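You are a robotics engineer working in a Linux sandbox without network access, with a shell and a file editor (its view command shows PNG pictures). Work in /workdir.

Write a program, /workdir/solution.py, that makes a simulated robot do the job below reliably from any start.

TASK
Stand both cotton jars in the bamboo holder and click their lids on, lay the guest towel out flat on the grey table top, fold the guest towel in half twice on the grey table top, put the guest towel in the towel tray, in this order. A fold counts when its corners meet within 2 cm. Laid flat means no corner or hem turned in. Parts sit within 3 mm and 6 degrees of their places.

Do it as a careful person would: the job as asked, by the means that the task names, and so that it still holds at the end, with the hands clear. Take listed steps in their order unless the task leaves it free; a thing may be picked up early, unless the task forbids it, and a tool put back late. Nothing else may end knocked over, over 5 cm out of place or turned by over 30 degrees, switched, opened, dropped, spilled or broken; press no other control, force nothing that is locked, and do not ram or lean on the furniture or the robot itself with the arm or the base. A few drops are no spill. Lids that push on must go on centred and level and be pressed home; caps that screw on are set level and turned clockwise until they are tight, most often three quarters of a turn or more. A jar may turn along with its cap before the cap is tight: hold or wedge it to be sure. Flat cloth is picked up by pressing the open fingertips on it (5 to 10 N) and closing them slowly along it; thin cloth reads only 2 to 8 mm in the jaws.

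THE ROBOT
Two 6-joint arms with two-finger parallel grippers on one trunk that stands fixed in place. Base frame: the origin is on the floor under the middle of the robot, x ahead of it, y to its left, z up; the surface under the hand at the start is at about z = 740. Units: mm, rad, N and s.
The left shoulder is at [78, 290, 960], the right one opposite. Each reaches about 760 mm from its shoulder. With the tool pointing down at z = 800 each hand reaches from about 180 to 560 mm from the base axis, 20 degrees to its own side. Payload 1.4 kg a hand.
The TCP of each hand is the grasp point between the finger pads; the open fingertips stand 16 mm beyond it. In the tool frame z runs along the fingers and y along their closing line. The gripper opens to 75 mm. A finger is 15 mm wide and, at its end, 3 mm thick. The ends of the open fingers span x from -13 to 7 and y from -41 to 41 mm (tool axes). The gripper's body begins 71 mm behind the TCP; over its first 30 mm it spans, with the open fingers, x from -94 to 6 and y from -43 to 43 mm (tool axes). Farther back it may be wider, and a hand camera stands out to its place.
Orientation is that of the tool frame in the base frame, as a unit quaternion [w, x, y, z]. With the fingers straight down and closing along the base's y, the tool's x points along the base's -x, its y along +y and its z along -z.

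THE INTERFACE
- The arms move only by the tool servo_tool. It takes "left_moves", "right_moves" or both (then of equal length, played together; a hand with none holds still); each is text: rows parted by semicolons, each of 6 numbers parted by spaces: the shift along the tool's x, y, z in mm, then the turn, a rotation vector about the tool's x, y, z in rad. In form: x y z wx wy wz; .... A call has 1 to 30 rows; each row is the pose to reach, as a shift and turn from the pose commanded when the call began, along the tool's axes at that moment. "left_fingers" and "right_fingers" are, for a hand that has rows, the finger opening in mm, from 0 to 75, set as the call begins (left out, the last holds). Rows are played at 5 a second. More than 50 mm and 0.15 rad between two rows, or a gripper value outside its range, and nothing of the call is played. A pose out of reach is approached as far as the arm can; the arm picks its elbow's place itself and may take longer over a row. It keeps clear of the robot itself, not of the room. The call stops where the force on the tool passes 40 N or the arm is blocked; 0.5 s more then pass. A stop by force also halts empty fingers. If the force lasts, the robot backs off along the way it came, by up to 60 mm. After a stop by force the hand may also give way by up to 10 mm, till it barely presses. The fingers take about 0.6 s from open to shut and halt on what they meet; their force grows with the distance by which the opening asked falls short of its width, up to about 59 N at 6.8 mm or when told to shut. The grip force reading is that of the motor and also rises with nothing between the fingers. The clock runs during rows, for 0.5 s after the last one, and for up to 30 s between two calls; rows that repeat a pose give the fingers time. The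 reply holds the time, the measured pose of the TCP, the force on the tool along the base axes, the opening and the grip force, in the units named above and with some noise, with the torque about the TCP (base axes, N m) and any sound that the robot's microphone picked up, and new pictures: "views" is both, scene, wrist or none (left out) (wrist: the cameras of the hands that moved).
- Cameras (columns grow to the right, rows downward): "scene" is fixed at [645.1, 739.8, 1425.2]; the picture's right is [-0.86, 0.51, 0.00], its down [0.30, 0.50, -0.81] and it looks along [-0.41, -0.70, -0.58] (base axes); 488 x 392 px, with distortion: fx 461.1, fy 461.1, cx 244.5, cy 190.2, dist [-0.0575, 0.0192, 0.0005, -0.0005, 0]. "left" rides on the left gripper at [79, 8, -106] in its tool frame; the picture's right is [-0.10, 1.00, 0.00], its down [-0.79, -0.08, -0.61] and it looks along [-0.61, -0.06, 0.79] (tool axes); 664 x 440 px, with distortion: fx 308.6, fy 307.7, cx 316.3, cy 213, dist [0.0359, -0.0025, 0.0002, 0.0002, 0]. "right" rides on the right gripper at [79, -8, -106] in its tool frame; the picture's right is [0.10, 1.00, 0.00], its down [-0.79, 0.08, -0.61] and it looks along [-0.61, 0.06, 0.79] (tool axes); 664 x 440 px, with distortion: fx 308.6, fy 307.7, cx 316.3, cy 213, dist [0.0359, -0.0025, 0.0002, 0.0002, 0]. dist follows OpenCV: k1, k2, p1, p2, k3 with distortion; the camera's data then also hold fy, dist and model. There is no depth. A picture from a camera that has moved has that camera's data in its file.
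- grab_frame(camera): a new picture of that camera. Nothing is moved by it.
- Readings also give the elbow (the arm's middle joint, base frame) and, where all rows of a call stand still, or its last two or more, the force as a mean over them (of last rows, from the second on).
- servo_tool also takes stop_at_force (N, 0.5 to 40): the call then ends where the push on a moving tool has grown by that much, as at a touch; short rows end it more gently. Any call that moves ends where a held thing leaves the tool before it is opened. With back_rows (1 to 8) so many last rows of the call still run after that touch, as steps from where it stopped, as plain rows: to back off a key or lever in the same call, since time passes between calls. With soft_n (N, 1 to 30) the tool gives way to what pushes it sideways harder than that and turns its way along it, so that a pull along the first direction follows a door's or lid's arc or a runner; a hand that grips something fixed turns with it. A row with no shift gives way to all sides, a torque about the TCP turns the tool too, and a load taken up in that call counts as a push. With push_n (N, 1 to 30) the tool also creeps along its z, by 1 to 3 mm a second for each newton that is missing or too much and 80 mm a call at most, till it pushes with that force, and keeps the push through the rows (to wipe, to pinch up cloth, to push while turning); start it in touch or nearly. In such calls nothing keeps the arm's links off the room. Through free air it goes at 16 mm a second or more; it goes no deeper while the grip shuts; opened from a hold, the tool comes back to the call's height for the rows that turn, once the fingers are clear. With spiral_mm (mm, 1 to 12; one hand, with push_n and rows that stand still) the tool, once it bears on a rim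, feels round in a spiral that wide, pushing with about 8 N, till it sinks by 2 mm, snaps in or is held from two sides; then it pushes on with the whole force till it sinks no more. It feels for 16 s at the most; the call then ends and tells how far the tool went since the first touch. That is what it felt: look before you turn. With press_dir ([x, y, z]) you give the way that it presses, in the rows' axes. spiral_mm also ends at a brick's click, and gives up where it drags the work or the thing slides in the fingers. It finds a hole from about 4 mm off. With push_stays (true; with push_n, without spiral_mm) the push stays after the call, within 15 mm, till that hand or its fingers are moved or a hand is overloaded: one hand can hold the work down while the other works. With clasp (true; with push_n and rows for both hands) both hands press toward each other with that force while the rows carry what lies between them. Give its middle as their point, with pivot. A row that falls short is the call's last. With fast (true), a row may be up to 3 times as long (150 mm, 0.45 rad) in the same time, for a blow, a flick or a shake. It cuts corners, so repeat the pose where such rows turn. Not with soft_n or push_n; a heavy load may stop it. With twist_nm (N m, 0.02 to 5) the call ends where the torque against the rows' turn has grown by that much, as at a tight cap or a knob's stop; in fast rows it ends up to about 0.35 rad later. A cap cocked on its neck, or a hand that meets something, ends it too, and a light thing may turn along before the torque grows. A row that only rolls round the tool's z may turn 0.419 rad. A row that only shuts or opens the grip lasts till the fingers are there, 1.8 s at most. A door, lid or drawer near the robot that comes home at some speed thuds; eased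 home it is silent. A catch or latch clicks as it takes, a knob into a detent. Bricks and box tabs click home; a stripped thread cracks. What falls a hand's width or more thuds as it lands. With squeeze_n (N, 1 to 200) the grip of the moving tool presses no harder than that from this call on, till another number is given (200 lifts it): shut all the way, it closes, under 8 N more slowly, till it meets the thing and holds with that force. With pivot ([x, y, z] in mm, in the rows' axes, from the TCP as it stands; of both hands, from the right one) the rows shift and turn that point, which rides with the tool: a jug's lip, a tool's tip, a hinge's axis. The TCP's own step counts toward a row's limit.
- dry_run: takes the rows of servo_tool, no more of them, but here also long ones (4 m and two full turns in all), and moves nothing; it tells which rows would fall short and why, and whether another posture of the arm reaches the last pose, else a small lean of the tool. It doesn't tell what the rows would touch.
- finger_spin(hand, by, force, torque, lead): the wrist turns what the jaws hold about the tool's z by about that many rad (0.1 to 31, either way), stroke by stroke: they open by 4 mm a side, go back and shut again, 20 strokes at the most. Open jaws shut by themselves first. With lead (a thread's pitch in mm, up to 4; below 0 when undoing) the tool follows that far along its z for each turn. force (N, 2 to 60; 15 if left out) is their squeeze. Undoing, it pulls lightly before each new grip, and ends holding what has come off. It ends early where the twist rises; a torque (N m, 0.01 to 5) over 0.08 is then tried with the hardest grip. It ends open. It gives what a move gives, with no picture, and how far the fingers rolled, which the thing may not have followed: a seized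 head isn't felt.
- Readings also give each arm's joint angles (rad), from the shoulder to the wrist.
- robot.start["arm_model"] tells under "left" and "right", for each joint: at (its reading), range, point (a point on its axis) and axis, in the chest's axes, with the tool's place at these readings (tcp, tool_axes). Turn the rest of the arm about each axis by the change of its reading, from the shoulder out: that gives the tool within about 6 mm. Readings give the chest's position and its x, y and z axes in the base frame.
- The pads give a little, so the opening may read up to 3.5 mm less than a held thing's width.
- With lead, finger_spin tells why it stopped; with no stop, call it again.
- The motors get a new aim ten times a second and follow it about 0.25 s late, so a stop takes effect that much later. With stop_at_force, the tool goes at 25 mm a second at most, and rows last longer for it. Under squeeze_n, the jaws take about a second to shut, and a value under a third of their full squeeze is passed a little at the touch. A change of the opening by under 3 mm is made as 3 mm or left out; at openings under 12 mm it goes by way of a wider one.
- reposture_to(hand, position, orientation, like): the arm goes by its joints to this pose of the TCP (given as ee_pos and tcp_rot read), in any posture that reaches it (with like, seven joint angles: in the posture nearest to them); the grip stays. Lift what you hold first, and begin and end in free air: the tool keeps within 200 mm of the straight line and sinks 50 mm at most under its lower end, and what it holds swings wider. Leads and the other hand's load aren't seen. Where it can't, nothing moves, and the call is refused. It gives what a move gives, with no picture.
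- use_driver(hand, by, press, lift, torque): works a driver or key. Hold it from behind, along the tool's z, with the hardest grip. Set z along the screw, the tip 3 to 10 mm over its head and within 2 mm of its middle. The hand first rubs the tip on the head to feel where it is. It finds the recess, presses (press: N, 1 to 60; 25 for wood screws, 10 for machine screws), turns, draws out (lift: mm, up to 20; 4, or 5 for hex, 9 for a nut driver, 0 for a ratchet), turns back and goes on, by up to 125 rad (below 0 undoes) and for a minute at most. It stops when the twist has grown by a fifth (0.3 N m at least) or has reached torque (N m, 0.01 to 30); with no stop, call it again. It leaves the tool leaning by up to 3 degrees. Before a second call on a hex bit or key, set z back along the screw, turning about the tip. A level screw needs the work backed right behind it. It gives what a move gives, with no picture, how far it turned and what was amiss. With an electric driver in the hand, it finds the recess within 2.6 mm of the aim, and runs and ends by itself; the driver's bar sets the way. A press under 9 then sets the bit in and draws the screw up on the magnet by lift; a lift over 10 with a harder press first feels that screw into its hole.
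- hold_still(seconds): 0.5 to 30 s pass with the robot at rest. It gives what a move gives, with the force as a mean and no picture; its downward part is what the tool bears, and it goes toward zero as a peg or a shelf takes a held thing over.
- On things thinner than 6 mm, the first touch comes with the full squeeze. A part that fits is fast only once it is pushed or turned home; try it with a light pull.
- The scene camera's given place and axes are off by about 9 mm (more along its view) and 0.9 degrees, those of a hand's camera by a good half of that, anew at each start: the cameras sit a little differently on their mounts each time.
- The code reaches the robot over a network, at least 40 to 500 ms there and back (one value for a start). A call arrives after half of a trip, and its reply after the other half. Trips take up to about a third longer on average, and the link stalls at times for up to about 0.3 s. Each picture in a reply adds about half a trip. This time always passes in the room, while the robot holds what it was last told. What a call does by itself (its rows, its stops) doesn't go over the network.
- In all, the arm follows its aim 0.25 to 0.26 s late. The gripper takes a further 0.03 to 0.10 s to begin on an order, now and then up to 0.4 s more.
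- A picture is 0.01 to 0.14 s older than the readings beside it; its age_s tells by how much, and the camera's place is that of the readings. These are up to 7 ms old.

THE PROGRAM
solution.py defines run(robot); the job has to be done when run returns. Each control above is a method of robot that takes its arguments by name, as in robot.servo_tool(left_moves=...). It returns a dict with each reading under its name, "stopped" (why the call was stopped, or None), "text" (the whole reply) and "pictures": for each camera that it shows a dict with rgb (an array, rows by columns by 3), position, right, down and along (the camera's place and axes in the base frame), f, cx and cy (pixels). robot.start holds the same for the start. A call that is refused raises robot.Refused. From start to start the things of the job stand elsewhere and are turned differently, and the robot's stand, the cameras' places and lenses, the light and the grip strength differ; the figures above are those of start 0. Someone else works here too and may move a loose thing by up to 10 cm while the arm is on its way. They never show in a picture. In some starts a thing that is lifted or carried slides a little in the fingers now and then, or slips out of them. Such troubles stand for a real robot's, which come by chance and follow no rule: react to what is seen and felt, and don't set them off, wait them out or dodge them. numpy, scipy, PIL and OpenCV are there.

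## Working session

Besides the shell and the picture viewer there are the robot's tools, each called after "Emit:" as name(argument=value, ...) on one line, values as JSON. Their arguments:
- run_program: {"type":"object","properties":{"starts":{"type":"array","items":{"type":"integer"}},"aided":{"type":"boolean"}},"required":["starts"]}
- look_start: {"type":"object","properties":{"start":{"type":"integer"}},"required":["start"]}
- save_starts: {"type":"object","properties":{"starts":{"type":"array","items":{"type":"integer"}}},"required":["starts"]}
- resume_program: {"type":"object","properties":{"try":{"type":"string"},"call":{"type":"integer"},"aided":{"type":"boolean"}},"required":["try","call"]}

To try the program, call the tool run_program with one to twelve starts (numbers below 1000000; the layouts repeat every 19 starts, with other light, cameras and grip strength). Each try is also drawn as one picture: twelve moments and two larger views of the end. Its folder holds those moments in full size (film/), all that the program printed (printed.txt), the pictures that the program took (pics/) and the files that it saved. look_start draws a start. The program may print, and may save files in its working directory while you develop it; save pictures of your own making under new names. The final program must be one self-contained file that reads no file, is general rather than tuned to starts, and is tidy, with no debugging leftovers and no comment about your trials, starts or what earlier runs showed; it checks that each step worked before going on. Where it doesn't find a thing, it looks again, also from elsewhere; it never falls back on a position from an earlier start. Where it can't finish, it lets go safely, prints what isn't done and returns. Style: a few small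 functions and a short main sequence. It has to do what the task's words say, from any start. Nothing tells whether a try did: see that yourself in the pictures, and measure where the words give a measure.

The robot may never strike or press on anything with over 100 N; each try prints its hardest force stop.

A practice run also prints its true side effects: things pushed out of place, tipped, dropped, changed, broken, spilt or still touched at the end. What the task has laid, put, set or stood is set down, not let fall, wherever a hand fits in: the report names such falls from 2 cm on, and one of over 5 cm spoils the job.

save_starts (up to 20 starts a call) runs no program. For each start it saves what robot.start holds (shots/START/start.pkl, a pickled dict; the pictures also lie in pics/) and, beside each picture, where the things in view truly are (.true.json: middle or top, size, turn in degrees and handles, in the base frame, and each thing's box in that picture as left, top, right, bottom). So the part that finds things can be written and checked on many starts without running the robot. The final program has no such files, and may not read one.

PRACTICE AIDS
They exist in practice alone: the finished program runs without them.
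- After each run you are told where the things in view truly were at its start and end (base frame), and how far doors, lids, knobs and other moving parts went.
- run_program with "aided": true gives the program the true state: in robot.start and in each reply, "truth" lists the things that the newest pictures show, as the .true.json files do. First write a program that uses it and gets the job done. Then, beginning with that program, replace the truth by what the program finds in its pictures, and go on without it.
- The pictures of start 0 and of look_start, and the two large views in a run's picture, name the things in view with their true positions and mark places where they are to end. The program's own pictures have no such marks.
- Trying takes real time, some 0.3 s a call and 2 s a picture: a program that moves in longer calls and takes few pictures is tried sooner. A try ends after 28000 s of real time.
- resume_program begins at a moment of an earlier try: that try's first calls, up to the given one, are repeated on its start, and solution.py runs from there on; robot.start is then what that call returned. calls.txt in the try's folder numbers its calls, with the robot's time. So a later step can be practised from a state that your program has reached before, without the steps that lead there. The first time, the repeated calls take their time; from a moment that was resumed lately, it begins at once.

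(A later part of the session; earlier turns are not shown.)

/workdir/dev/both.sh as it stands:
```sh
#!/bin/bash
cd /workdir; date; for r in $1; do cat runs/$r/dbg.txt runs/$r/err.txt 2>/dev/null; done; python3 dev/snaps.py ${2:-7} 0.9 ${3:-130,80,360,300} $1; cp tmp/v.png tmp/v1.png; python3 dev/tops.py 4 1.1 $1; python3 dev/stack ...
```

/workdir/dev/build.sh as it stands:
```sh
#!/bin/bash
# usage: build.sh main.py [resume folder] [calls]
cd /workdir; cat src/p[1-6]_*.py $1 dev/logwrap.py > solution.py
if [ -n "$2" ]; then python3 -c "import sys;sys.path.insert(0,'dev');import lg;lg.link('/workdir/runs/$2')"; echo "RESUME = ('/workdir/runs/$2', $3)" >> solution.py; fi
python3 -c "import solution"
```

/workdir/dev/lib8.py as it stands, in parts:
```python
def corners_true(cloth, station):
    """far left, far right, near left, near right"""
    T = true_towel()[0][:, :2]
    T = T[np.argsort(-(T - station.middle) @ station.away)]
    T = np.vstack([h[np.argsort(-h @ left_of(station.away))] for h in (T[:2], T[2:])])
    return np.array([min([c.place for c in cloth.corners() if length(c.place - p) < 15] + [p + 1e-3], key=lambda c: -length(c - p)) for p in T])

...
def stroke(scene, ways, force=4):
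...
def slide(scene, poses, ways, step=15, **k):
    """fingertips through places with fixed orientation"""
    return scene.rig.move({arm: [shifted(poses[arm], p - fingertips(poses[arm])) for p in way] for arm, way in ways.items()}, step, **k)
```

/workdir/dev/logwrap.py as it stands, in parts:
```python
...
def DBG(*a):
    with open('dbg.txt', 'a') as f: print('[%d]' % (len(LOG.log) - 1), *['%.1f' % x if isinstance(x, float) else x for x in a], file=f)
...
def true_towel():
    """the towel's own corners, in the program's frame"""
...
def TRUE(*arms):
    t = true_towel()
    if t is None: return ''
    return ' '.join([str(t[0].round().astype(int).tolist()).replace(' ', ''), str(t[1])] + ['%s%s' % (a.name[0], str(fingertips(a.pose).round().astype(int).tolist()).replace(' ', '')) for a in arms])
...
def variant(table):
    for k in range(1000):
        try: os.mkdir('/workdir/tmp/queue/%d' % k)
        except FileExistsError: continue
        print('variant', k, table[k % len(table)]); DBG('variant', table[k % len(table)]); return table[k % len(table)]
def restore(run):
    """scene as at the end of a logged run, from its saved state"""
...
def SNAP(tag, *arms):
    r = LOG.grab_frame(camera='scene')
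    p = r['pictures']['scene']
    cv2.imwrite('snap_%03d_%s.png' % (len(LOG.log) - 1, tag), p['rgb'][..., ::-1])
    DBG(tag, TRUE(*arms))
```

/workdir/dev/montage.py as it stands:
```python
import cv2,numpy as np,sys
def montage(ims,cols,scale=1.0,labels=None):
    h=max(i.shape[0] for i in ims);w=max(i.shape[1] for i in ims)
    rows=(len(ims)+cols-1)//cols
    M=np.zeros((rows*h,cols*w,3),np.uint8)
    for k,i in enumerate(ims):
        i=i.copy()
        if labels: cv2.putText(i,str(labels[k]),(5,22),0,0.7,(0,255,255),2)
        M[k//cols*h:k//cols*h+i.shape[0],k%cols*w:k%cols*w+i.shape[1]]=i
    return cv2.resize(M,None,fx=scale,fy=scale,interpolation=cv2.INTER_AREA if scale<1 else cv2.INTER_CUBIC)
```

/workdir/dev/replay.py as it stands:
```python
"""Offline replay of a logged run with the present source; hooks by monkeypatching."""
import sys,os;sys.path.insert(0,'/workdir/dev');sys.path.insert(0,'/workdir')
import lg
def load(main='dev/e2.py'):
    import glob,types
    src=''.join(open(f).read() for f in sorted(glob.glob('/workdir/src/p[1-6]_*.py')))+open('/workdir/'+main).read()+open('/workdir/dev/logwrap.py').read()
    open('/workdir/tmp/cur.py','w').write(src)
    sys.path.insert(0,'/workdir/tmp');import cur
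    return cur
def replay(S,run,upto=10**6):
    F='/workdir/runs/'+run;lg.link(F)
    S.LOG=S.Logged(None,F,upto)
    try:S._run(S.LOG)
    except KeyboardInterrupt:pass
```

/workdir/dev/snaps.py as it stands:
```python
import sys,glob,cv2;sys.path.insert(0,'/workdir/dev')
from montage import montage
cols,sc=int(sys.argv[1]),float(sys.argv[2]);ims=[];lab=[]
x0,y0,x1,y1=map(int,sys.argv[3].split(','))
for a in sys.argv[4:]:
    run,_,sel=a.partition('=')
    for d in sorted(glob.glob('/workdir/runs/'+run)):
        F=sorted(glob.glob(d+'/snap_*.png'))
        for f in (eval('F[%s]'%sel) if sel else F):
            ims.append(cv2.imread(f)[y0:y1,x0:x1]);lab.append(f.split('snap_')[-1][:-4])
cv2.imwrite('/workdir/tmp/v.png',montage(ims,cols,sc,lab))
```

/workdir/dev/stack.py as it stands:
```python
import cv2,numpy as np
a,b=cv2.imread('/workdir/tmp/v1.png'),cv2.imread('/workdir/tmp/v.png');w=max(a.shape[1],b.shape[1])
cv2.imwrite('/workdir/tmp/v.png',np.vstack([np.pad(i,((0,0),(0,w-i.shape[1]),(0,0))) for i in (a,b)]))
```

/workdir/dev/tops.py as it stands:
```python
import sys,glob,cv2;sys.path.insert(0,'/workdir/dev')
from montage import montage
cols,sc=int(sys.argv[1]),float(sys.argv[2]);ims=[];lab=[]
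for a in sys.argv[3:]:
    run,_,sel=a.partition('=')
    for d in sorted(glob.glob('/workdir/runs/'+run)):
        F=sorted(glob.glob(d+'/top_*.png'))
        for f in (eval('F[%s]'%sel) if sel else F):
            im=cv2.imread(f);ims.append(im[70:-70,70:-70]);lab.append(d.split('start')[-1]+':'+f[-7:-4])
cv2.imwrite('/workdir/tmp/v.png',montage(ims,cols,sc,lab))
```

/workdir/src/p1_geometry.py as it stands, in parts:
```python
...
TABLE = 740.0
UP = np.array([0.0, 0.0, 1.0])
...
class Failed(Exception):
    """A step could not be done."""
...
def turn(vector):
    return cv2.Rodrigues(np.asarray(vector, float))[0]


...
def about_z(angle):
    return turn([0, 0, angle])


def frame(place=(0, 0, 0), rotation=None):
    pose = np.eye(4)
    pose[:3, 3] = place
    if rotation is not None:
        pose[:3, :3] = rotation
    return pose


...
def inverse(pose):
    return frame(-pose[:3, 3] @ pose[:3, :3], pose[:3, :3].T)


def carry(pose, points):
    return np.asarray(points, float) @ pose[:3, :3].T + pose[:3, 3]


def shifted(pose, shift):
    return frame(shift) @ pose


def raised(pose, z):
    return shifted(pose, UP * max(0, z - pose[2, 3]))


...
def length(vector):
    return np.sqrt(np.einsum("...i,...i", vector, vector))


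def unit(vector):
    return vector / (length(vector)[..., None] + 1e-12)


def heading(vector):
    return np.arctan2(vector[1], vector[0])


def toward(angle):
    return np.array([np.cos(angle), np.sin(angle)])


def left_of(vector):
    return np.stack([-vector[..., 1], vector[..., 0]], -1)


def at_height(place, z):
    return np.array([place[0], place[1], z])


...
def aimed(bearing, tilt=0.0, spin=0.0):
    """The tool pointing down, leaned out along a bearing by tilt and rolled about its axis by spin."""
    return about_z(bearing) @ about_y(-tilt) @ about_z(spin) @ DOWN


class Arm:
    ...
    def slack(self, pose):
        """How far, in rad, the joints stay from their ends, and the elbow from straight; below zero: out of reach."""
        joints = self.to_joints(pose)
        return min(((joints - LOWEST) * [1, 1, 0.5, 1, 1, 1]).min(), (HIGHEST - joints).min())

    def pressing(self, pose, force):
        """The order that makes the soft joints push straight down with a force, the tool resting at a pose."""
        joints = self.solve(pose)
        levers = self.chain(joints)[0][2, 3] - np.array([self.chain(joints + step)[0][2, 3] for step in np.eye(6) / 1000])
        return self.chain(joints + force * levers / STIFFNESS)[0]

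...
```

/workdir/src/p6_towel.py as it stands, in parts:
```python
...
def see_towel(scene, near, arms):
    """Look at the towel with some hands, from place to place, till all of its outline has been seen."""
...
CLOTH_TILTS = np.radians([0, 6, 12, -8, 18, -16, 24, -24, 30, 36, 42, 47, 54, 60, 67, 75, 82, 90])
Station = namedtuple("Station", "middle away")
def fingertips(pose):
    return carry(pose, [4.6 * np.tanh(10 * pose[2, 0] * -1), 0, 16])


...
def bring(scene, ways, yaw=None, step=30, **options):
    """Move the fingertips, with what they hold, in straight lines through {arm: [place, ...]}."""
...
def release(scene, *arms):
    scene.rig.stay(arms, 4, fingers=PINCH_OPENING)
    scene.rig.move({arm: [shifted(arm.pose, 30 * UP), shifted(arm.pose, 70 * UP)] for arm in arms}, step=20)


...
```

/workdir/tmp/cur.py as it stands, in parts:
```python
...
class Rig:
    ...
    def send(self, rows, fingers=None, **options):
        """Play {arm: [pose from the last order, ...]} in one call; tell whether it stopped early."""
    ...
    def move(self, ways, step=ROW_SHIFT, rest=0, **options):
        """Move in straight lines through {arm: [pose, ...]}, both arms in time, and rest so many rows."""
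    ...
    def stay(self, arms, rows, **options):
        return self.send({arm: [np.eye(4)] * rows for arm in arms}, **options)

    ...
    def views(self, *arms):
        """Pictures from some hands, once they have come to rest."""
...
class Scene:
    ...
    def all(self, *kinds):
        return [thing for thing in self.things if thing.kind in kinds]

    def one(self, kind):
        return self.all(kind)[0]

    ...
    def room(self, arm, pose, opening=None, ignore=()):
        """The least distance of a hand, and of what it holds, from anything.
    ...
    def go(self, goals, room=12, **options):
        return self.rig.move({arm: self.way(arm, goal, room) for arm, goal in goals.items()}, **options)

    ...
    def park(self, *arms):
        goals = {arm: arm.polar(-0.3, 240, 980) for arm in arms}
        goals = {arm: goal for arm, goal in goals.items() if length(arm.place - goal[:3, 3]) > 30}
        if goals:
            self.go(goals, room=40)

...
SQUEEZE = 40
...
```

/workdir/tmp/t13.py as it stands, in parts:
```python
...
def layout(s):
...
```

View /workdir/tmp/v.png

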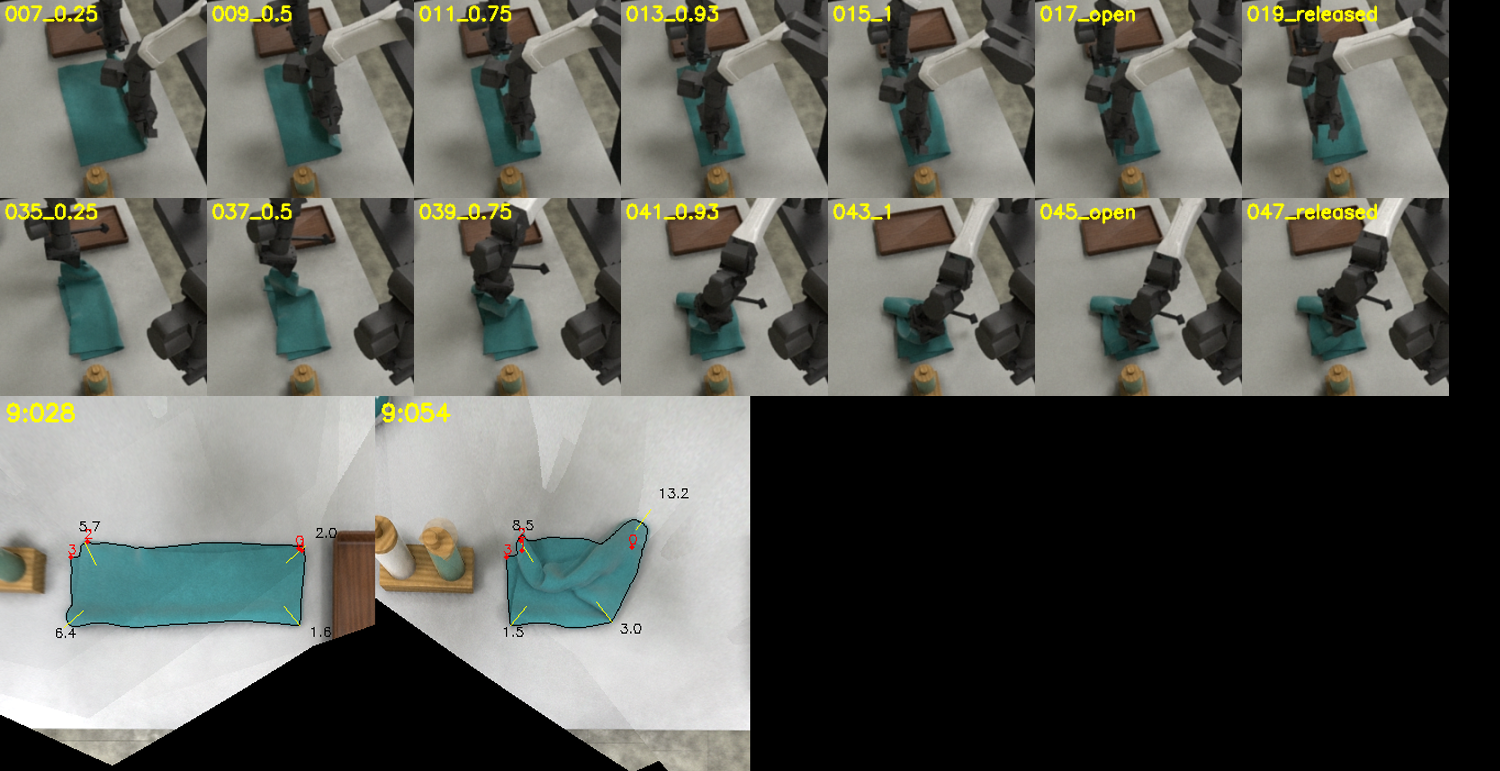

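```bash
cd /workdir; cat >> dev/lib8.py <<'EOF'

def edge_pose(scene, arm, inner, inward, opening, roll, layers):
    """inner finger's tip at a place; the outer one lower"""
    best = (np.inf, None)
    for sign in (1, -1):
        yaw = heading(left_of(inward) * sign)
        for tilt in CLOTH_TILTS[:12]:
            pose = frame(rotation=turn(at_height(left_of(inward), 0) * -roll) @ aimed(yaw, tilt))
            side = np.sign(pose[:2, 1] @ inward)
            pose = shifted(pose, at_height(inner, TABLE + 2.7 * layers - 1.5) - fingertips(pose) - pose[:3, 1] * side * (opening / 2 + 1.5))
            if arm.slack(pose) > 0.06 and scene.room(arm, raised(pose, pose[2, 3] + 14), opening) > 9:
                best = min(best, (abs(tilt) - 0.3 * min(arm.slack(pose), 0.5), pose), key=by_first); break
    return best[1]

def plough(scene, poses, inward, opening, force=9):
    rig = scene.rig
    scene.go({arm: shifted(pose, 70 * UP) for arm, pose in poses.items()}, room=60, fingers=opening)
    rig.move({arm: [shifted(pose, z * UP) for z in (12, 5, 0)] for arm, pose in poses.items()}, step=20)
    rest = {arm: arm.reading for arm in poses}
    rig.send({arm: [inverse(arm.order) @ arm.pressing(rest[arm], force * share) for share in (0.5, 1)] for arm in poses})
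    DBG("pressed", *["%s fz %.1f" % (fingertips(a.pose) - fingertips(p), a.force[2]) for a, p in poses.items()], TRUE())
    step = at_height(inward, 0) * (opening - 8) / 2
    rig.send({arm: [inverse(arm.order) @ arm.pressing(shifted(rest[arm], step * s), force) for s in (0.5, 0.75, 1, 1, 1, 1)] for arm in poses}, fingers=0, squeeze_n=SQUEEZE)
    DBG("closed", *["tilt %.0f %s fz %.1f op %.1f" % (np.degrees(np.arccos(-p[2, 2])), fingertips(a.pose) - fingertips(p), a.force[2], a.opening) for a, p in poses.items()], TRUE())
    rig.move({arm: [shifted(pose, step + 25 * UP)] for arm, pose in poses.items()}, step=12)
    DBG("lifted", [a.opening for a in poses], TRUE(*poses))
    return all(arm.opening > 2 for arm in poses)
EOF
cat dev/lib8.py > dev/e12.py; cat >> dev/e12.py <<'EOF'

def run(robot):
    rig, scene = restore('026_start9')
    station = Station(np.array([430.0, -50]), toward(0))
    arms = rig.arms; left, right = arms
    V = variant([dict(d=42, op=60, roll=0.12, x=510, short=45), dict(d=30, op=48, roll=0.2, x=510, short=35)])
    a, b = np.array([V['x'], -259.]), np.array([V['x'], 160.])
    u = unit(b - a)
    scene.park(left)
    g, h2 = a + V['d'] * u, b - V['short'] * u
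    poses = {right: edge_pose(scene, right, g, u, V['op'], V['roll'], 2)}
    DBG(poses[right][:3, :3].round(2).tolist())
    if not plough(scene, poses, u, V['op']):
        release(scene, right); return
    cv2.imwrite('held.png', rig.views(right)[0].picture['rgb'][..., ::-1])
    for s, h in ((0.25, 90), (0.5, 130), (0.75, 100), (0.93, 45), (1, 18)):
        bring(scene, {right: [at_height(g + (h2 - g) * s, TABLE + h)]}, 0, step=15)
        SNAP('%s' % s, right)
    rig.stay([right], 4, fingers=40); SNAP('open', right)
    rig.move({arm: [shifted(arm.pose, 30 * UP), shifted(arm.pose, 70 * UP)] for arm in [right]}, step=20)
    SNAP('released')
    cloth = see_towel(scene, station.middle + [70, 100], arms)
EOF
rm -rf tmp/queue; mkdir tmp/queue; dev/build.sh dev/e12.py
```

```text
(no output)
```

Emit:
resume_program(try="026_start9", call=218, aided=true)

```text
start 9: the program ran to its end; ended at 515 s after 25 calls; force stops 0; side effects: none; picture: runs/027_start9/film.png
truly, at the start (base frame, mm): bamboo holder middle [525.0, 292.0, 750.0], turned -91.0 degrees; cotton bud jar middle [339.0, 170.0, 775.0], turned 154.0 degrees; cotton pad jar middle [630.0, 260.0, 775.0], turned 59.0 degrees; bamboo lid middle [412.0, 359.0, 754.0], turned -68.0 degrees; bamboo lid middle [436.0, 237.0, 754.0], turned -45.0 degrees; guest towel middle [453.0, -78.0, 759.0], its own corners [[406.0, -113.0, 743.0], [519.0, -169.0, 743.0], [523.0, 89.0, 743.0], [333.0, -101.0, 762.0]], 35% lying open; grey table top top [588.0, -50.0, 740.0], turned -90.0 degrees; tray top [438.0, -425.0, 746.0], turned -90.0 degrees
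truly, at the end (base frame, mm): bamboo holder middle [524.0, 292.0, 750.0], turned -92.0 degrees; cotton bud jar middle [524.0, 334.0, 783.0], turned -177.0 degrees; cotton pad jar middle [521.0, 249.0, 783.0], turned 55.0 degrees; bamboo lid middle [521.0, 249.0, 826.0], turned -84.0 degrees; bamboo lid middle [524.0, 334.0, 826.0], turned -32.0 degrees; guest towel middle [509.0, 54.0, 753.0], its own corners [[574.0, 124.0, 762.0], [569.0, 161.0, 762.0], [588.0, 144.0, 743.0], [558.0, 171.0, 745.0]], 28% lying open; grey table top top [588.0, -50.0, 740.0], turned -90.0 degrees; tray top [438.0, -425.0, 746.0], turned -90.0 degrees; towel tray middle [438.0, -425.0, 752.0], turned -90.0 degrees
variant 0 {'d': 42, 'op': 60, 'roll': 0.12, 'x': 510, 'short': 45}
calls 26 clock 514.6 real 88
```

```bash
cd /workdir; dev/both.sh 027_start9 7 90,80,320,300; python3 - <<'EOF'
import cv2
v=cv2.imread('/workdir/tmp/v.png');h=cv2.imread('/workdir/runs/027_start9/held.png')[:370]
v[200:200+h.shape[0],400:400+h.shape[1]]=h;cv2.imwrite('/workdir/tmp/v.png',v)
EOF
```

```text
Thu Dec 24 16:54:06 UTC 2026
[0] variant {'d': 42, 'op': 60, 'roll': 0.12, 'x': 510, 'short': 45}
[0] [[-1.0, 0.0, 0.0], [0.0, 0.99, 0.12], [0.0, 0.12, -0.99]]
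[3] pressed [0.  0.6 2.7] fz 13.1 [[564,-253,748],[560,-258,752],[577,133,743],[547,161,745]] 0.51
[4] closed tilt 7 [-2.6 30.4  2.3] fz 13.5 op 10.7 [[550,-231,754],[554,-226,755],[579,128,743],[549,156,745]] 0.48
[5] lifted [4.9] [[555,-236,764],[552,-230,769],[579,128,743],[549,156,745]] 0.48 r[509,-220,758]
[8] 0.25 [[558,-157,825],[557,-140,839],[579,128,743],[549,156,745]] 0.41 r[510,-133,823]
[10] 0.5 [[561,-71,871],[552,-57,893],[579,128,743],[549,156,745]] 0.32 r[509,-49,866]
[12] 0.75 [[552,7,863],[548,26,873],[579,128,743],[549,156,745]] 0.29 r[511,33,837]
[14] 0.93 [[542,71,819],[545,81,821],[579,132,743],[548,160,745]] 0.28 r[509,91,782]
[16] 1 [[538,91,798],[543,102,801],[582,150,743],[550,177,745]] 0.28 r[513,112,758]
[18] open [[569,121,765],[562,143,786],[583,142,743],[553,168,745]] 0.28 r[514,114,756]
[20] released [[570,122,762],[565,159,762],[584,142,743],[554,169,745]] 0.28
[25] seen 2 views [[570,122,762],[565,159,762],[584,142,743],[554,169,745]] 0.28
```

View /workdir/tmp/v.png

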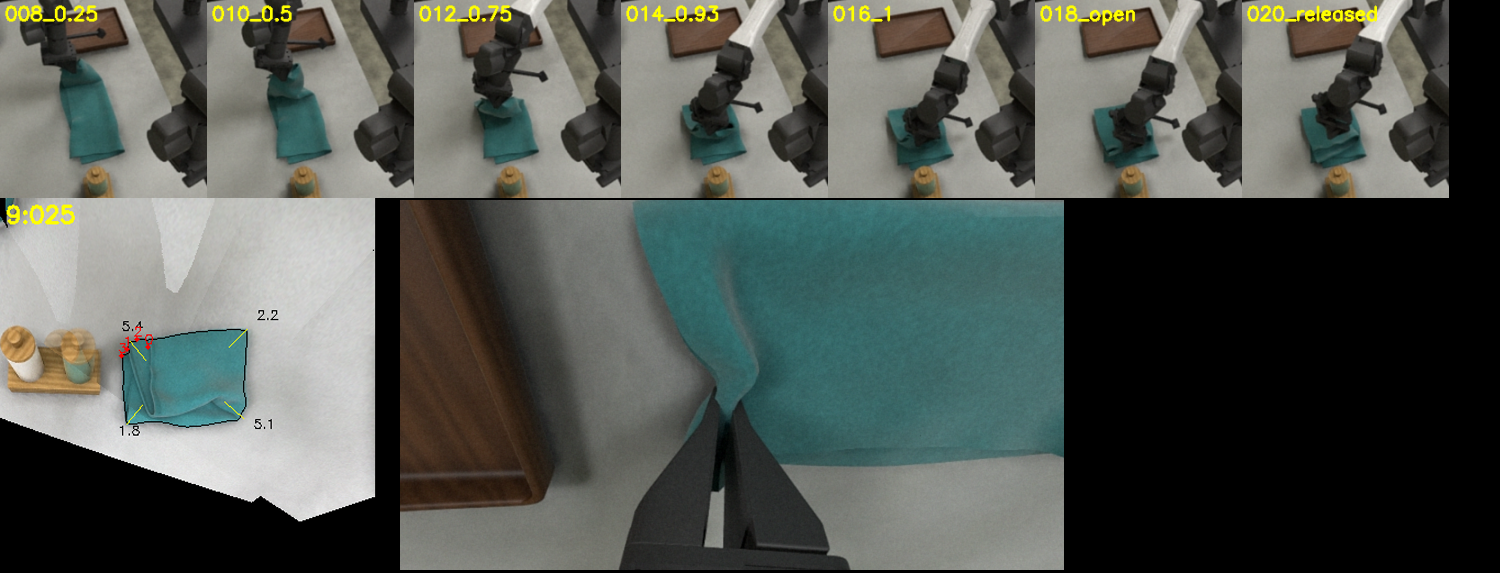

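```bash
cd /workdir; cat tmp/t13.py; cat shots/0/*.true.json 2>/dev/null | head -c 600; ls shots/0 shots/0/pics
```

```text
import sys,json,glob,pickle,time;sys.path.insert(0,'/workdir/dev')
import replay,numpy as np,cv2
S=replay.load();S.DBG=lambda*a:print(*a,end=' ')
from montage import montage
NAME={'bamboo holder':'holder','towel tray':'tray','grey table top':'table'}
def layout(s):
    T={}
    for f in glob.glob(f'/workdir/shots/{s}/pics/*.true.json')+glob.glob(f'/workdir/shots/{s+19}/pics/*.true.json'):
        for t in json.load(open(f))['things']:
            c=t.get('centre',t.get('top'))
            if t['name'] in NAME: T[NAME[t['name']]]=S.Thing(NAME[t['name']],S.frame([c[0],c[1],740],S.about_z(np.radians(t['yaw']))))
            if t['name']=='guest towel':tw=np.array(t['own_corners'])
    class R: start=pickle.load(open(f'/workdir/shots/{s}/start.pkl','rb'))
    sc=S.Scene(S.Rig(R));sc.things=list(T.values())
    if not sc.all('tray'): sc.things.append(S.Thing('tray',sc.one('table').pose@S.frame([375,-150,0])))
    far=max(S.pockets(sc),key=lambda p:S.reach_to(sc,p));a=min(sc.rig.arms,key=lambda a:a.distance(far))
    if a.distance(far)>665: sc.one('holder').pose=S.shifted(sc.one('holder').pose,S.at_height(-S.toward(a.bearing(far))*(a.distance(far)-655),0))
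    for p in S.pockets(sc): sc.things+=[S.Thing('green jar',S.frame(p)),S.Thing('lid',S.frame(p+[0,0,64]))]
    return sc,tw
if __name__=='__main__':
  ims=[]
  for s in range(19):
    sc,tw=layout(s);t0=time.time();print(s,end=' ')
    im=np.full((300,400,3),255,np.uint8);px=lambda p:np.stack([200-np.asarray(p)[...,1]/4,260-np.asarray(p)[...,0]/4],-1).round().astype(np.int32)
    for t in sc.things:
        z=S.KINDS[t.kind].size
        if len(z)==2: cv2.polylines(im,[px(S.carry(t.pose,np.array([[1,1,0],[1,-1,0],[-1,-1,0],[-1,1,0]])*[z[0]/2,z[1]/2,0]))],True,(0,0,0))
    cv2.rectangle(im,px([168,437]).tolist(),px([-68,-437]).tolist(),(150,150,150))
    for a in sc.rig.arms: cv2.circle(im,px(a.foot).tolist(),660//4,(255,200,200))
    for k,p in enumerate(tw):cv2.circle(im,px(p).tolist(),2,(0,0,255) if k==2 else (0,160,0),-1)
    try:
        st=S.find_station(sc);cv2.polylines(im,[px(S.station_points(st,np.array([1,1,-1,-1])*210,np.array([1,-1,-1,1])*150))],True,(160,160,0),2)
    except S.Failed as e:print(e,end='')
    print('%.1fs'%(time.time()-t0));ims.append(im)
  cv2.imwrite('tmp/v.png',montage(ims,5,0.8,[str(i) for i in range(19)]))
shots/0:
pics
start.pkl

shots/0/pics:
000_left.json
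000_left.png
000_left.true.json
000_right.json
000_right.png
000_right.true.json
000_scene.json
000_scene.png
000_scene.true.json
```

```bash
cd /workdir; python3 tmp/t13.py 2>&1 | cut -c1-90; python3 - <<'EOF'
import sys;sys.path.insert(0,'/workdir/tmp');sys.path.insert(0,'/workdir/dev')
import t13,numpy as np
S=t13.S
for s in range(19):
    sc,tw=t13.layout(s);T=sc.one('table').pose
    if T[0,1]<0: T=T@S.frame(rotation=S.about_z(np.pi))
    f=lambda p:S.carry(S.inverse(T),np.r_[p[:2],740])[:2].round().astype(int).tolist()
    rel=lambda t:int(np.degrees(S.heading(t.pose[:,0])-S.heading(T[:,0]))%180)
    print(s,'yaw',int(np.degrees(S.heading(T[:,1]))),'robot',f([0,0]),'holder',f(sc.one('holder').place),rel(sc.one('holder')),'tray',f(sc.one('tray').place),rel(sc.one('tray')),'A',f(tw[2]),'heap',f(tw.mean(0)))
EOF
```

```text
0 station -5.592334181754079 [ 400. -140.] 0.0 1.0s
1 station -3.880095859097084 [ 360. -380.] 10.0 2.1s
2 station -2.462631763014691 [ 440. -140.] 0.0 1.6s
3 station -19.401399633335235 [ 340. -420.] 0.0 2.0s
4 station 49.98410531613475 [ 420. -160.] 0.0 1.1s
5 station -1.2076598950634883 [480.  20.] -10.0 2.0s
6 station 30.66813156618542 [400. 100.] 0.0 2.0s
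7 station -3.818198670998002 [ 440. -120.] -10.0 1.8s
8 station -5.444955045386307 [ 420. -420.] 29.999999999999996 1.4s
9 station 20.501396402321618 [460. -60.] 0.0 1.4s
10 station -2.3787261195997558 [440. -40.] 0.0 1.7s
11 station 17.39173851213929 [460.   0.] -10.0 1.5s
12 station 6.645734075238224 [440.  20.] 0.0 1.2s
13 station 15.289429429978671 [ 420. -120.] 0.0 1.1s
14 station 38.88375009577645 [440. -80.] 0.0 1.2s
15 station -15.952950431577365 [ 380. -180.] 0.0 1.7s
16 station 15.673167736571594 [ 440. -240.] 0.0 1.3s
17 station 58.09243267134917 [440.  40.] 0.0 1.8s
18 station 32.06212572119403 [400. 100.] 0.0 1.2s
0 yaw 0 robot [-100, -538] holder [-292, -11] 158 tray [375, -150] 0 A [-175, -41] heap [-28, -136]
1 yaw -45 robot [0, -537] holder [-284, 113] 99 tray [375, -149] 0 A [-77, 64] heap [7, -99]
2 yaw 0 robot [-100, -538] holder [-274, -40] 110 tray [375, -150] 0 A [-161, -135] heap [8, -195]
3 yaw -45 robot [0, -537] holder [-278, -69] 150 tray [375, -149] 0 A [-139, 21] heap [-15, -111]
4 yaw 0 robot [-200, -538] holder [-434, -2] 139 tray [375, -150] 0 A [-138, 41] heap [-18, -96]
5 yaw 0 robot [50, -488] holder [-283, 111] 164 tray [375, -150] 0 A [-126, 88] heap [-38, -76]
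6 yaw 0 robot [100, -488] holder [-391, -123] 169 tray [375, -150] 0 A [-130, 4] heap [16, -100]
7 yaw 0 robot [-100, -538] holder [-290, 58] 155 tray [375, -150] 0 A [-109, -4] heap [20, -132]
8 yaw -45 robot [50, -538] holder [-260, -103] 94 tray [375, -150] 0 A [-43, 71] heap [19, -93]
9 yaw 0 robot [-50, -588] holder [-342, -63] 179 tray [375, -150] 0 A [-139, -65] heap [23, -143]
10 yaw 0 robot [0, -488] holder [-295, 2] 179 tray [375, -150] 0 A [-162, -70] heap [6, -139]
11 yaw 0 robot [0, -538] holder [-335, 69] 146 tray [375, -150] 0 A [-169, -35] heap [1, -90]
12 yaw 0 robot [50, -538] holder [-318, -105] 26 tray [375, -150] 0 A [-79, 14] heap [-4, -151]
13 yaw 0 robot [-100, -538] holder [-335, -1] 167 tray [375, -150] 0 A [-124, 50] heap [-14, -108]
14 yaw 0 robot [-100, -538] holder [-391, -89] 16 tray [375, -150] 0 A [-92, 94] heap [-16, -62]
15 yaw 0 robot [-150, -588] holder [-169, 56] 12 tray [375, -150] 0 A [-85, 67] heap [9, -91]
16 yaw 0 robot [-250, -588] holder [-321, 44] 96 tray [375, -150] 0 A [-97, 43] heap [-9, -108]
17 yaw 0 robot [0, -538] holder [-500, -36] 15 tray [375, -150] 0 A [-171, -18] heap [-36, -138]
18 yaw 0 robot [100, -488] holder [-411, 6] 54 tray [375, -150] 0 A [-171, -11] heap [-27, -104]
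```

View /workdir/tmp/v.png

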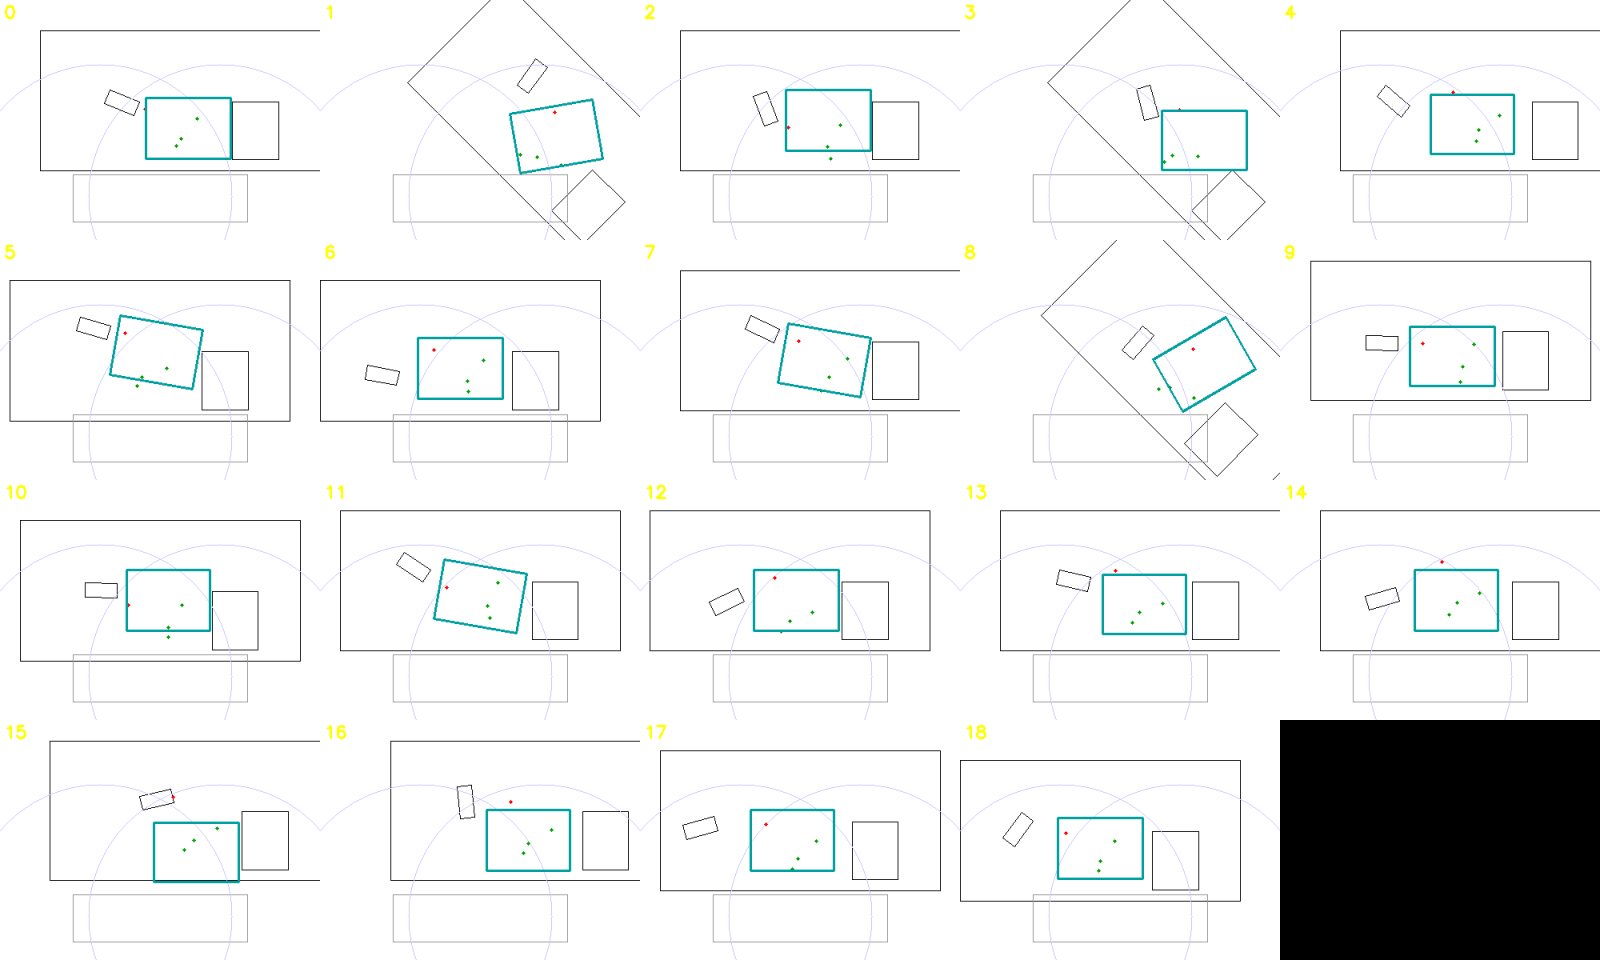

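```bash
cd /workdir; cat >> dev/lib8.py <<'EOF'

def rel():
    T = true_towel()[0]; o = T[np.argmin(T[:, 2])]
    return 'REL ' + str([[int(round(v)) for v in (p - [o[0], o[1], 740])] for p in T]).replace(' ', '')

def carry_over(scene, poses, G, H, profile, tilt, axis, snaps=True):
    arms = list(poses)
    for s, h in profile:
        tilted = {arm: frame(rotation=turn(axis * tilt * min(1, s / 0.75))) @ p for arm, p in poses.items()}
        slide(scene, tilted, {arm: [at_height(G[arm] + (H[arm] - G[arm]) * s, TABLE + h)] for arm in arms})
        if snaps and s > 0.9: SNAP('%s' % s, *arms)

def let_fall(scene, arms, opening=28):
    scene.rig.stay(arms, 3, fingers=opening); DBG('open', TRUE(*arms))
    scene.rig.move({arm: [shifted(arm.pose, 30 * UP), shifted(arm.pose, 70 * UP)] for arm in arms}, step=15)
    SNAP('released')

def fold1(scene, C, V):
    left, right = arms = scene.rig.arms
    u = unit(C[3] - C[2]); n = left_of(u)
    G = {left: C[2] + V['e'] * u + V['d'] * n, right: C[3] - V['e'] * u + V['d'] * n}
    H = {left: C[0] + (V['e'] - V['lead']) * u - V['short'] * n, right: C[1] - (V['e'] + V['lead']) * u - V['short'] * n}
    poses = {arm: edge_pose(scene, arm, G[arm], n, V['op'], V['roll'], 1) for arm in arms}
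    if not plough(scene, poses, n, V['op']):
        release(scene, *arms); raise Failed('no pinch')
    carry_over(scene, poses, G, H, ((0.25, 60), (0.5, 85), (0.75, 68), (0.93, V['h'] + 18), (1, V['h'])), 0.1, at_height(u, 0))
    let_fall(scene, arms)

def fold2(scene, cloth, V):
    left, right = scene.rig.arms
    box = cv2.boxPoints(cv2.minAreaRect(cloth.outline.astype(np.float32)))
    box = box[np.argsort(box[:, 1])]; box = np.vstack([h[np.argsort(-h[:, 0])] for h in (box[:2], box[2:])]); DBG(box.round().tolist())
    u = unit(box[2] - box[0]); n = -left_of(u)
    scene.park(left)
    g, h = box[0] - n * V['x'] + (V['d'] + 3) * u, box[2] - n * V['x'] - (V['short'] + 3) * u
    poses = {right: edge_pose(scene, right, g, u, V['op'], V['roll'], 2)}
    if not plough(scene, poses, u, V['op'], V.get('f', 9)):
        release(scene, right); raise Failed('no pinch')
    cv2.imwrite('held.png', scene.rig.views(right)[0].picture['rgb'][..., ::-1])
    carry_over(scene, poses, {right: g}, {right: h}, ((0.25, 0.7 * V['top']), (0.5, V['top']), (0.75, 0.8 * V['top']), (0.93, V['h'] + 25), (1, V['h'])), 0.45, -at_height(u, 0))
    let_fall(scene, [right], 34)
    DBG(rel())
EOF
cat dev/lib8.py > dev/e13.py; cat >> dev/e13.py <<'EOF'

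def run(robot):
    rig, scene = restore('024_start9')
    station = Station(np.array([430.0, -50]), toward(0))
    arms = rig.arms; left, right = arms
    C = np.array([[574.8, 148.7], [580.0, -259.7], [281.4, 170.1], [293.6, -237.1]])
    u = unit(C[0] - C[3]); lack = (504 - length(C[0] - C[3]) + 4) / 2
    stroke(scene, {left: (C[0] - 30 * u, C[0] - (30 - lack) * u), right: (C[3] + 30 * u, C[3] + (30 - lack) * u)})
    cloth = see_towel(scene, station.middle, arms)
    C = corners_true(cloth, station); DBG(C.round(1).tolist(), length(C[0] - C[3]), length(C[1] - C[2]))
    fold1(scene, C, dict(e=10, d=36, op=54, roll=0.08, short=36, lead=0, h=20))
    cloth = see_towel(scene, station.middle + [70, 0], arms)
    fold2(scene, cloth, dict(x=72, d=48, op=66, roll=0.12, short=40, h=30, top=120))
    cloth = see_towel(scene, station.middle + [70, 100], arms)
EOF
cat > dev/three.sh <<'EOF'
#!/bin/bash
cd /workdir; dev/both.sh $1 7 90,80,320,300; python3 - <<PY
import cv2,numpy as np,glob
v=cv2.imread('/workdir/tmp/v.png');F=glob.glob('/workdir/runs/$1/held.png')+sorted(glob.glob('/workdir/runs/$1/pics/*[lt].png'))[-1:]
h=np.hstack([cv2.imread(f)[:330] for f in F]);w=max(v.shape[1],h.shape[1])
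cv2.imwrite('/workdir/tmp/v.png',np.vstack([np.pad(i,((0,0),(0,w-i.shape[1]),(0,0))) for i in (v,h)]))
PY
EOF
chmod +x dev/three.sh; dev/build.sh dev/e13.py
```

```text
(no output)
```

Emit:
resume_program(try="024_start9", call=190, aided=true)

```text
start 9: the program ran to its end; ended at 549 s after 60 calls; force stops 0; side effects: none; picture: runs/028_start9/film.png
truly, at the start (base frame, mm): bamboo holder middle [525.0, 292.0, 750.0], turned -91.0 degrees; cotton bud jar middle [339.0, 170.0, 775.0], turned 154.0 degrees; cotton pad jar middle [630.0, 260.0, 775.0], turned 59.0 degrees; bamboo lid middle [412.0, 359.0, 754.0], turned -68.0 degrees; bamboo lid middle [436.0, 237.0, 754.0], turned -45.0 degrees; guest towel middle [453.0, -78.0, 759.0], its own corners [[406.0, -113.0, 743.0], [519.0, -169.0, 743.0], [523.0, 89.0, 743.0], [333.0, -101.0, 762.0]], 35% lying open; grey table top top [588.0, -50.0, 740.0], turned -90.0 degrees; tray top [438.0, -425.0, 746.0], turned -90.0 degrees
truly, at the end (base frame, mm): bamboo holder middle [524.0, 292.0, 750.0], turned -92.0 degrees; cotton bud jar middle [524.0, 334.0, 783.0], turned -177.0 degrees; cotton pad jar middle [521.0, 249.0, 783.0], turned 55.0 degrees; bamboo lid middle [521.0, 249.0, 826.0], turned -84.0 degrees; bamboo lid middle [524.0, 334.0, 826.0], turned -32.0 degrees; guest towel middle [509.0, 55.0, 753.0], its own corners [[566.0, 145.0, 767.0], [548.0, 181.0, 750.0], [583.0, 145.0, 749.0], [572.0, 157.0, 745.0]], 28% lying open; grey table top top [588.0, -50.0, 740.0], turned -90.0 degrees; tray top [438.0, -425.0, 746.0], turned -90.0 degrees; towel tray middle [438.0, -425.0, 752.0], turned -90.0 degrees
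calls 61 clock 549.2 real 229
```

```bash
cd /workdir; dev/three.sh 028_start9
```

```text
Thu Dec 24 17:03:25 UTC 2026
[3] stroked [array([-9.4,  1.3,  2.1]), array([ 2. ,  1.6, 12.6])] [[575,-258,744],[288,-242,743],[281,169,743],[577,159,745]] 0.97 l[567,135,744] r[307,-219,744]
[4] stroked [[575,-258,743],[286,-242,743],[281,169,743],[576,159,745]] 0.97
[15] seen 4 views [[575,-258,743],[286,-242,743],[281,169,743],[576,159,745]] 0.97
[15] [[579.0, 157.9], [579.8, -258.8], [281.9, 170.7], [288.4, -244.2]] 496.1 522.8
[18] pressed [0.2 1.  3.1] fz 12.3 [-1.4  1.1  3.5] fz 14.3 [[575,-258,743],[287,-242,743],[281,170,743],[576,159,745]] 0.97
[19] closed tilt 5 [26.5  3.1  3.6] fz 9.7 op 4.3 tilt 5 [24.3 -0.9  3.9] fz 12.1 op 3.8 [[575,-257,746],[319,-237,743],[317,170,743],[571,160,745]] 0.92
[20] lifted [3.8, 2.9] [[574,-257,745],[315,-234,760],[314,166,760],[571,160,745]] 0.95 l[314,161,762] r[318,-234,761]
[25] 0.93 [[578,-256,745],[525,-247,776],[527,151,776],[571,160,745]] 0.51 l[527,147,777] r[527,-248,777]
[27] 1 [[578,-256,747],[541,-248,759],[540,150,759],[572,160,745]] 0.49 l[541,147,760] r[542,-248,760]
[28] open [[578,-256,747],[538,-250,780],[530,141,765],[572,160,745]] 0.51 l[542,147,759] r[542,-248,760]
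[30] released [[578,-256,747],[564,-256,761],[583,148,753],[572,160,745]] 0.51
[37] seen 3 views [[578,-256,747],[564,-256,761],[583,148,753],[572,160,745]] 0.51
[37] [[584.0, -262.0], [423.0, -260.0], [591.0, 182.0], [430.0, 184.0]]
[40] pressed [ 0.2 -3.2  3.5] fz 10.6 [[578,-256,747],[564,-256,761],[583,148,753],[572,160,745]] 0.51
[41] closed tilt 7 [-1.7 29.3  4.7] fz 9.3 op 8.1 [[548,-249,752],[555,-230,763],[582,141,753],[571,154,745]] 0.48
[42] lifted [5.5] [[553,-247,765],[556,-232,775],[582,141,753],[571,154,745]] 0.48 r[512,-215,760]
[48] 0.93 [[552,77,819],[542,81,826],[582,141,753],[571,154,745]] 0.27 r[501,99,790]
[50] 1 [[544,92,796],[536,96,800],[579,143,752],[568,155,745]] 0.26 r[494,114,765]
[51] open [[558,113,789],[542,109,812],[579,143,753],[568,155,745]] 0.27 r[494,113,766]
[53] released [[562,143,767],[544,179,750],[579,143,749],[568,155,745]] 0.28
[53] REL [[-6,-12,27],[-24,24,10],[11,-12,9],[0,0,5]]
[60] seen 3 views [[562,143,767],[544,179,750],[579,143,749],[568,155,745]] 0.28
```

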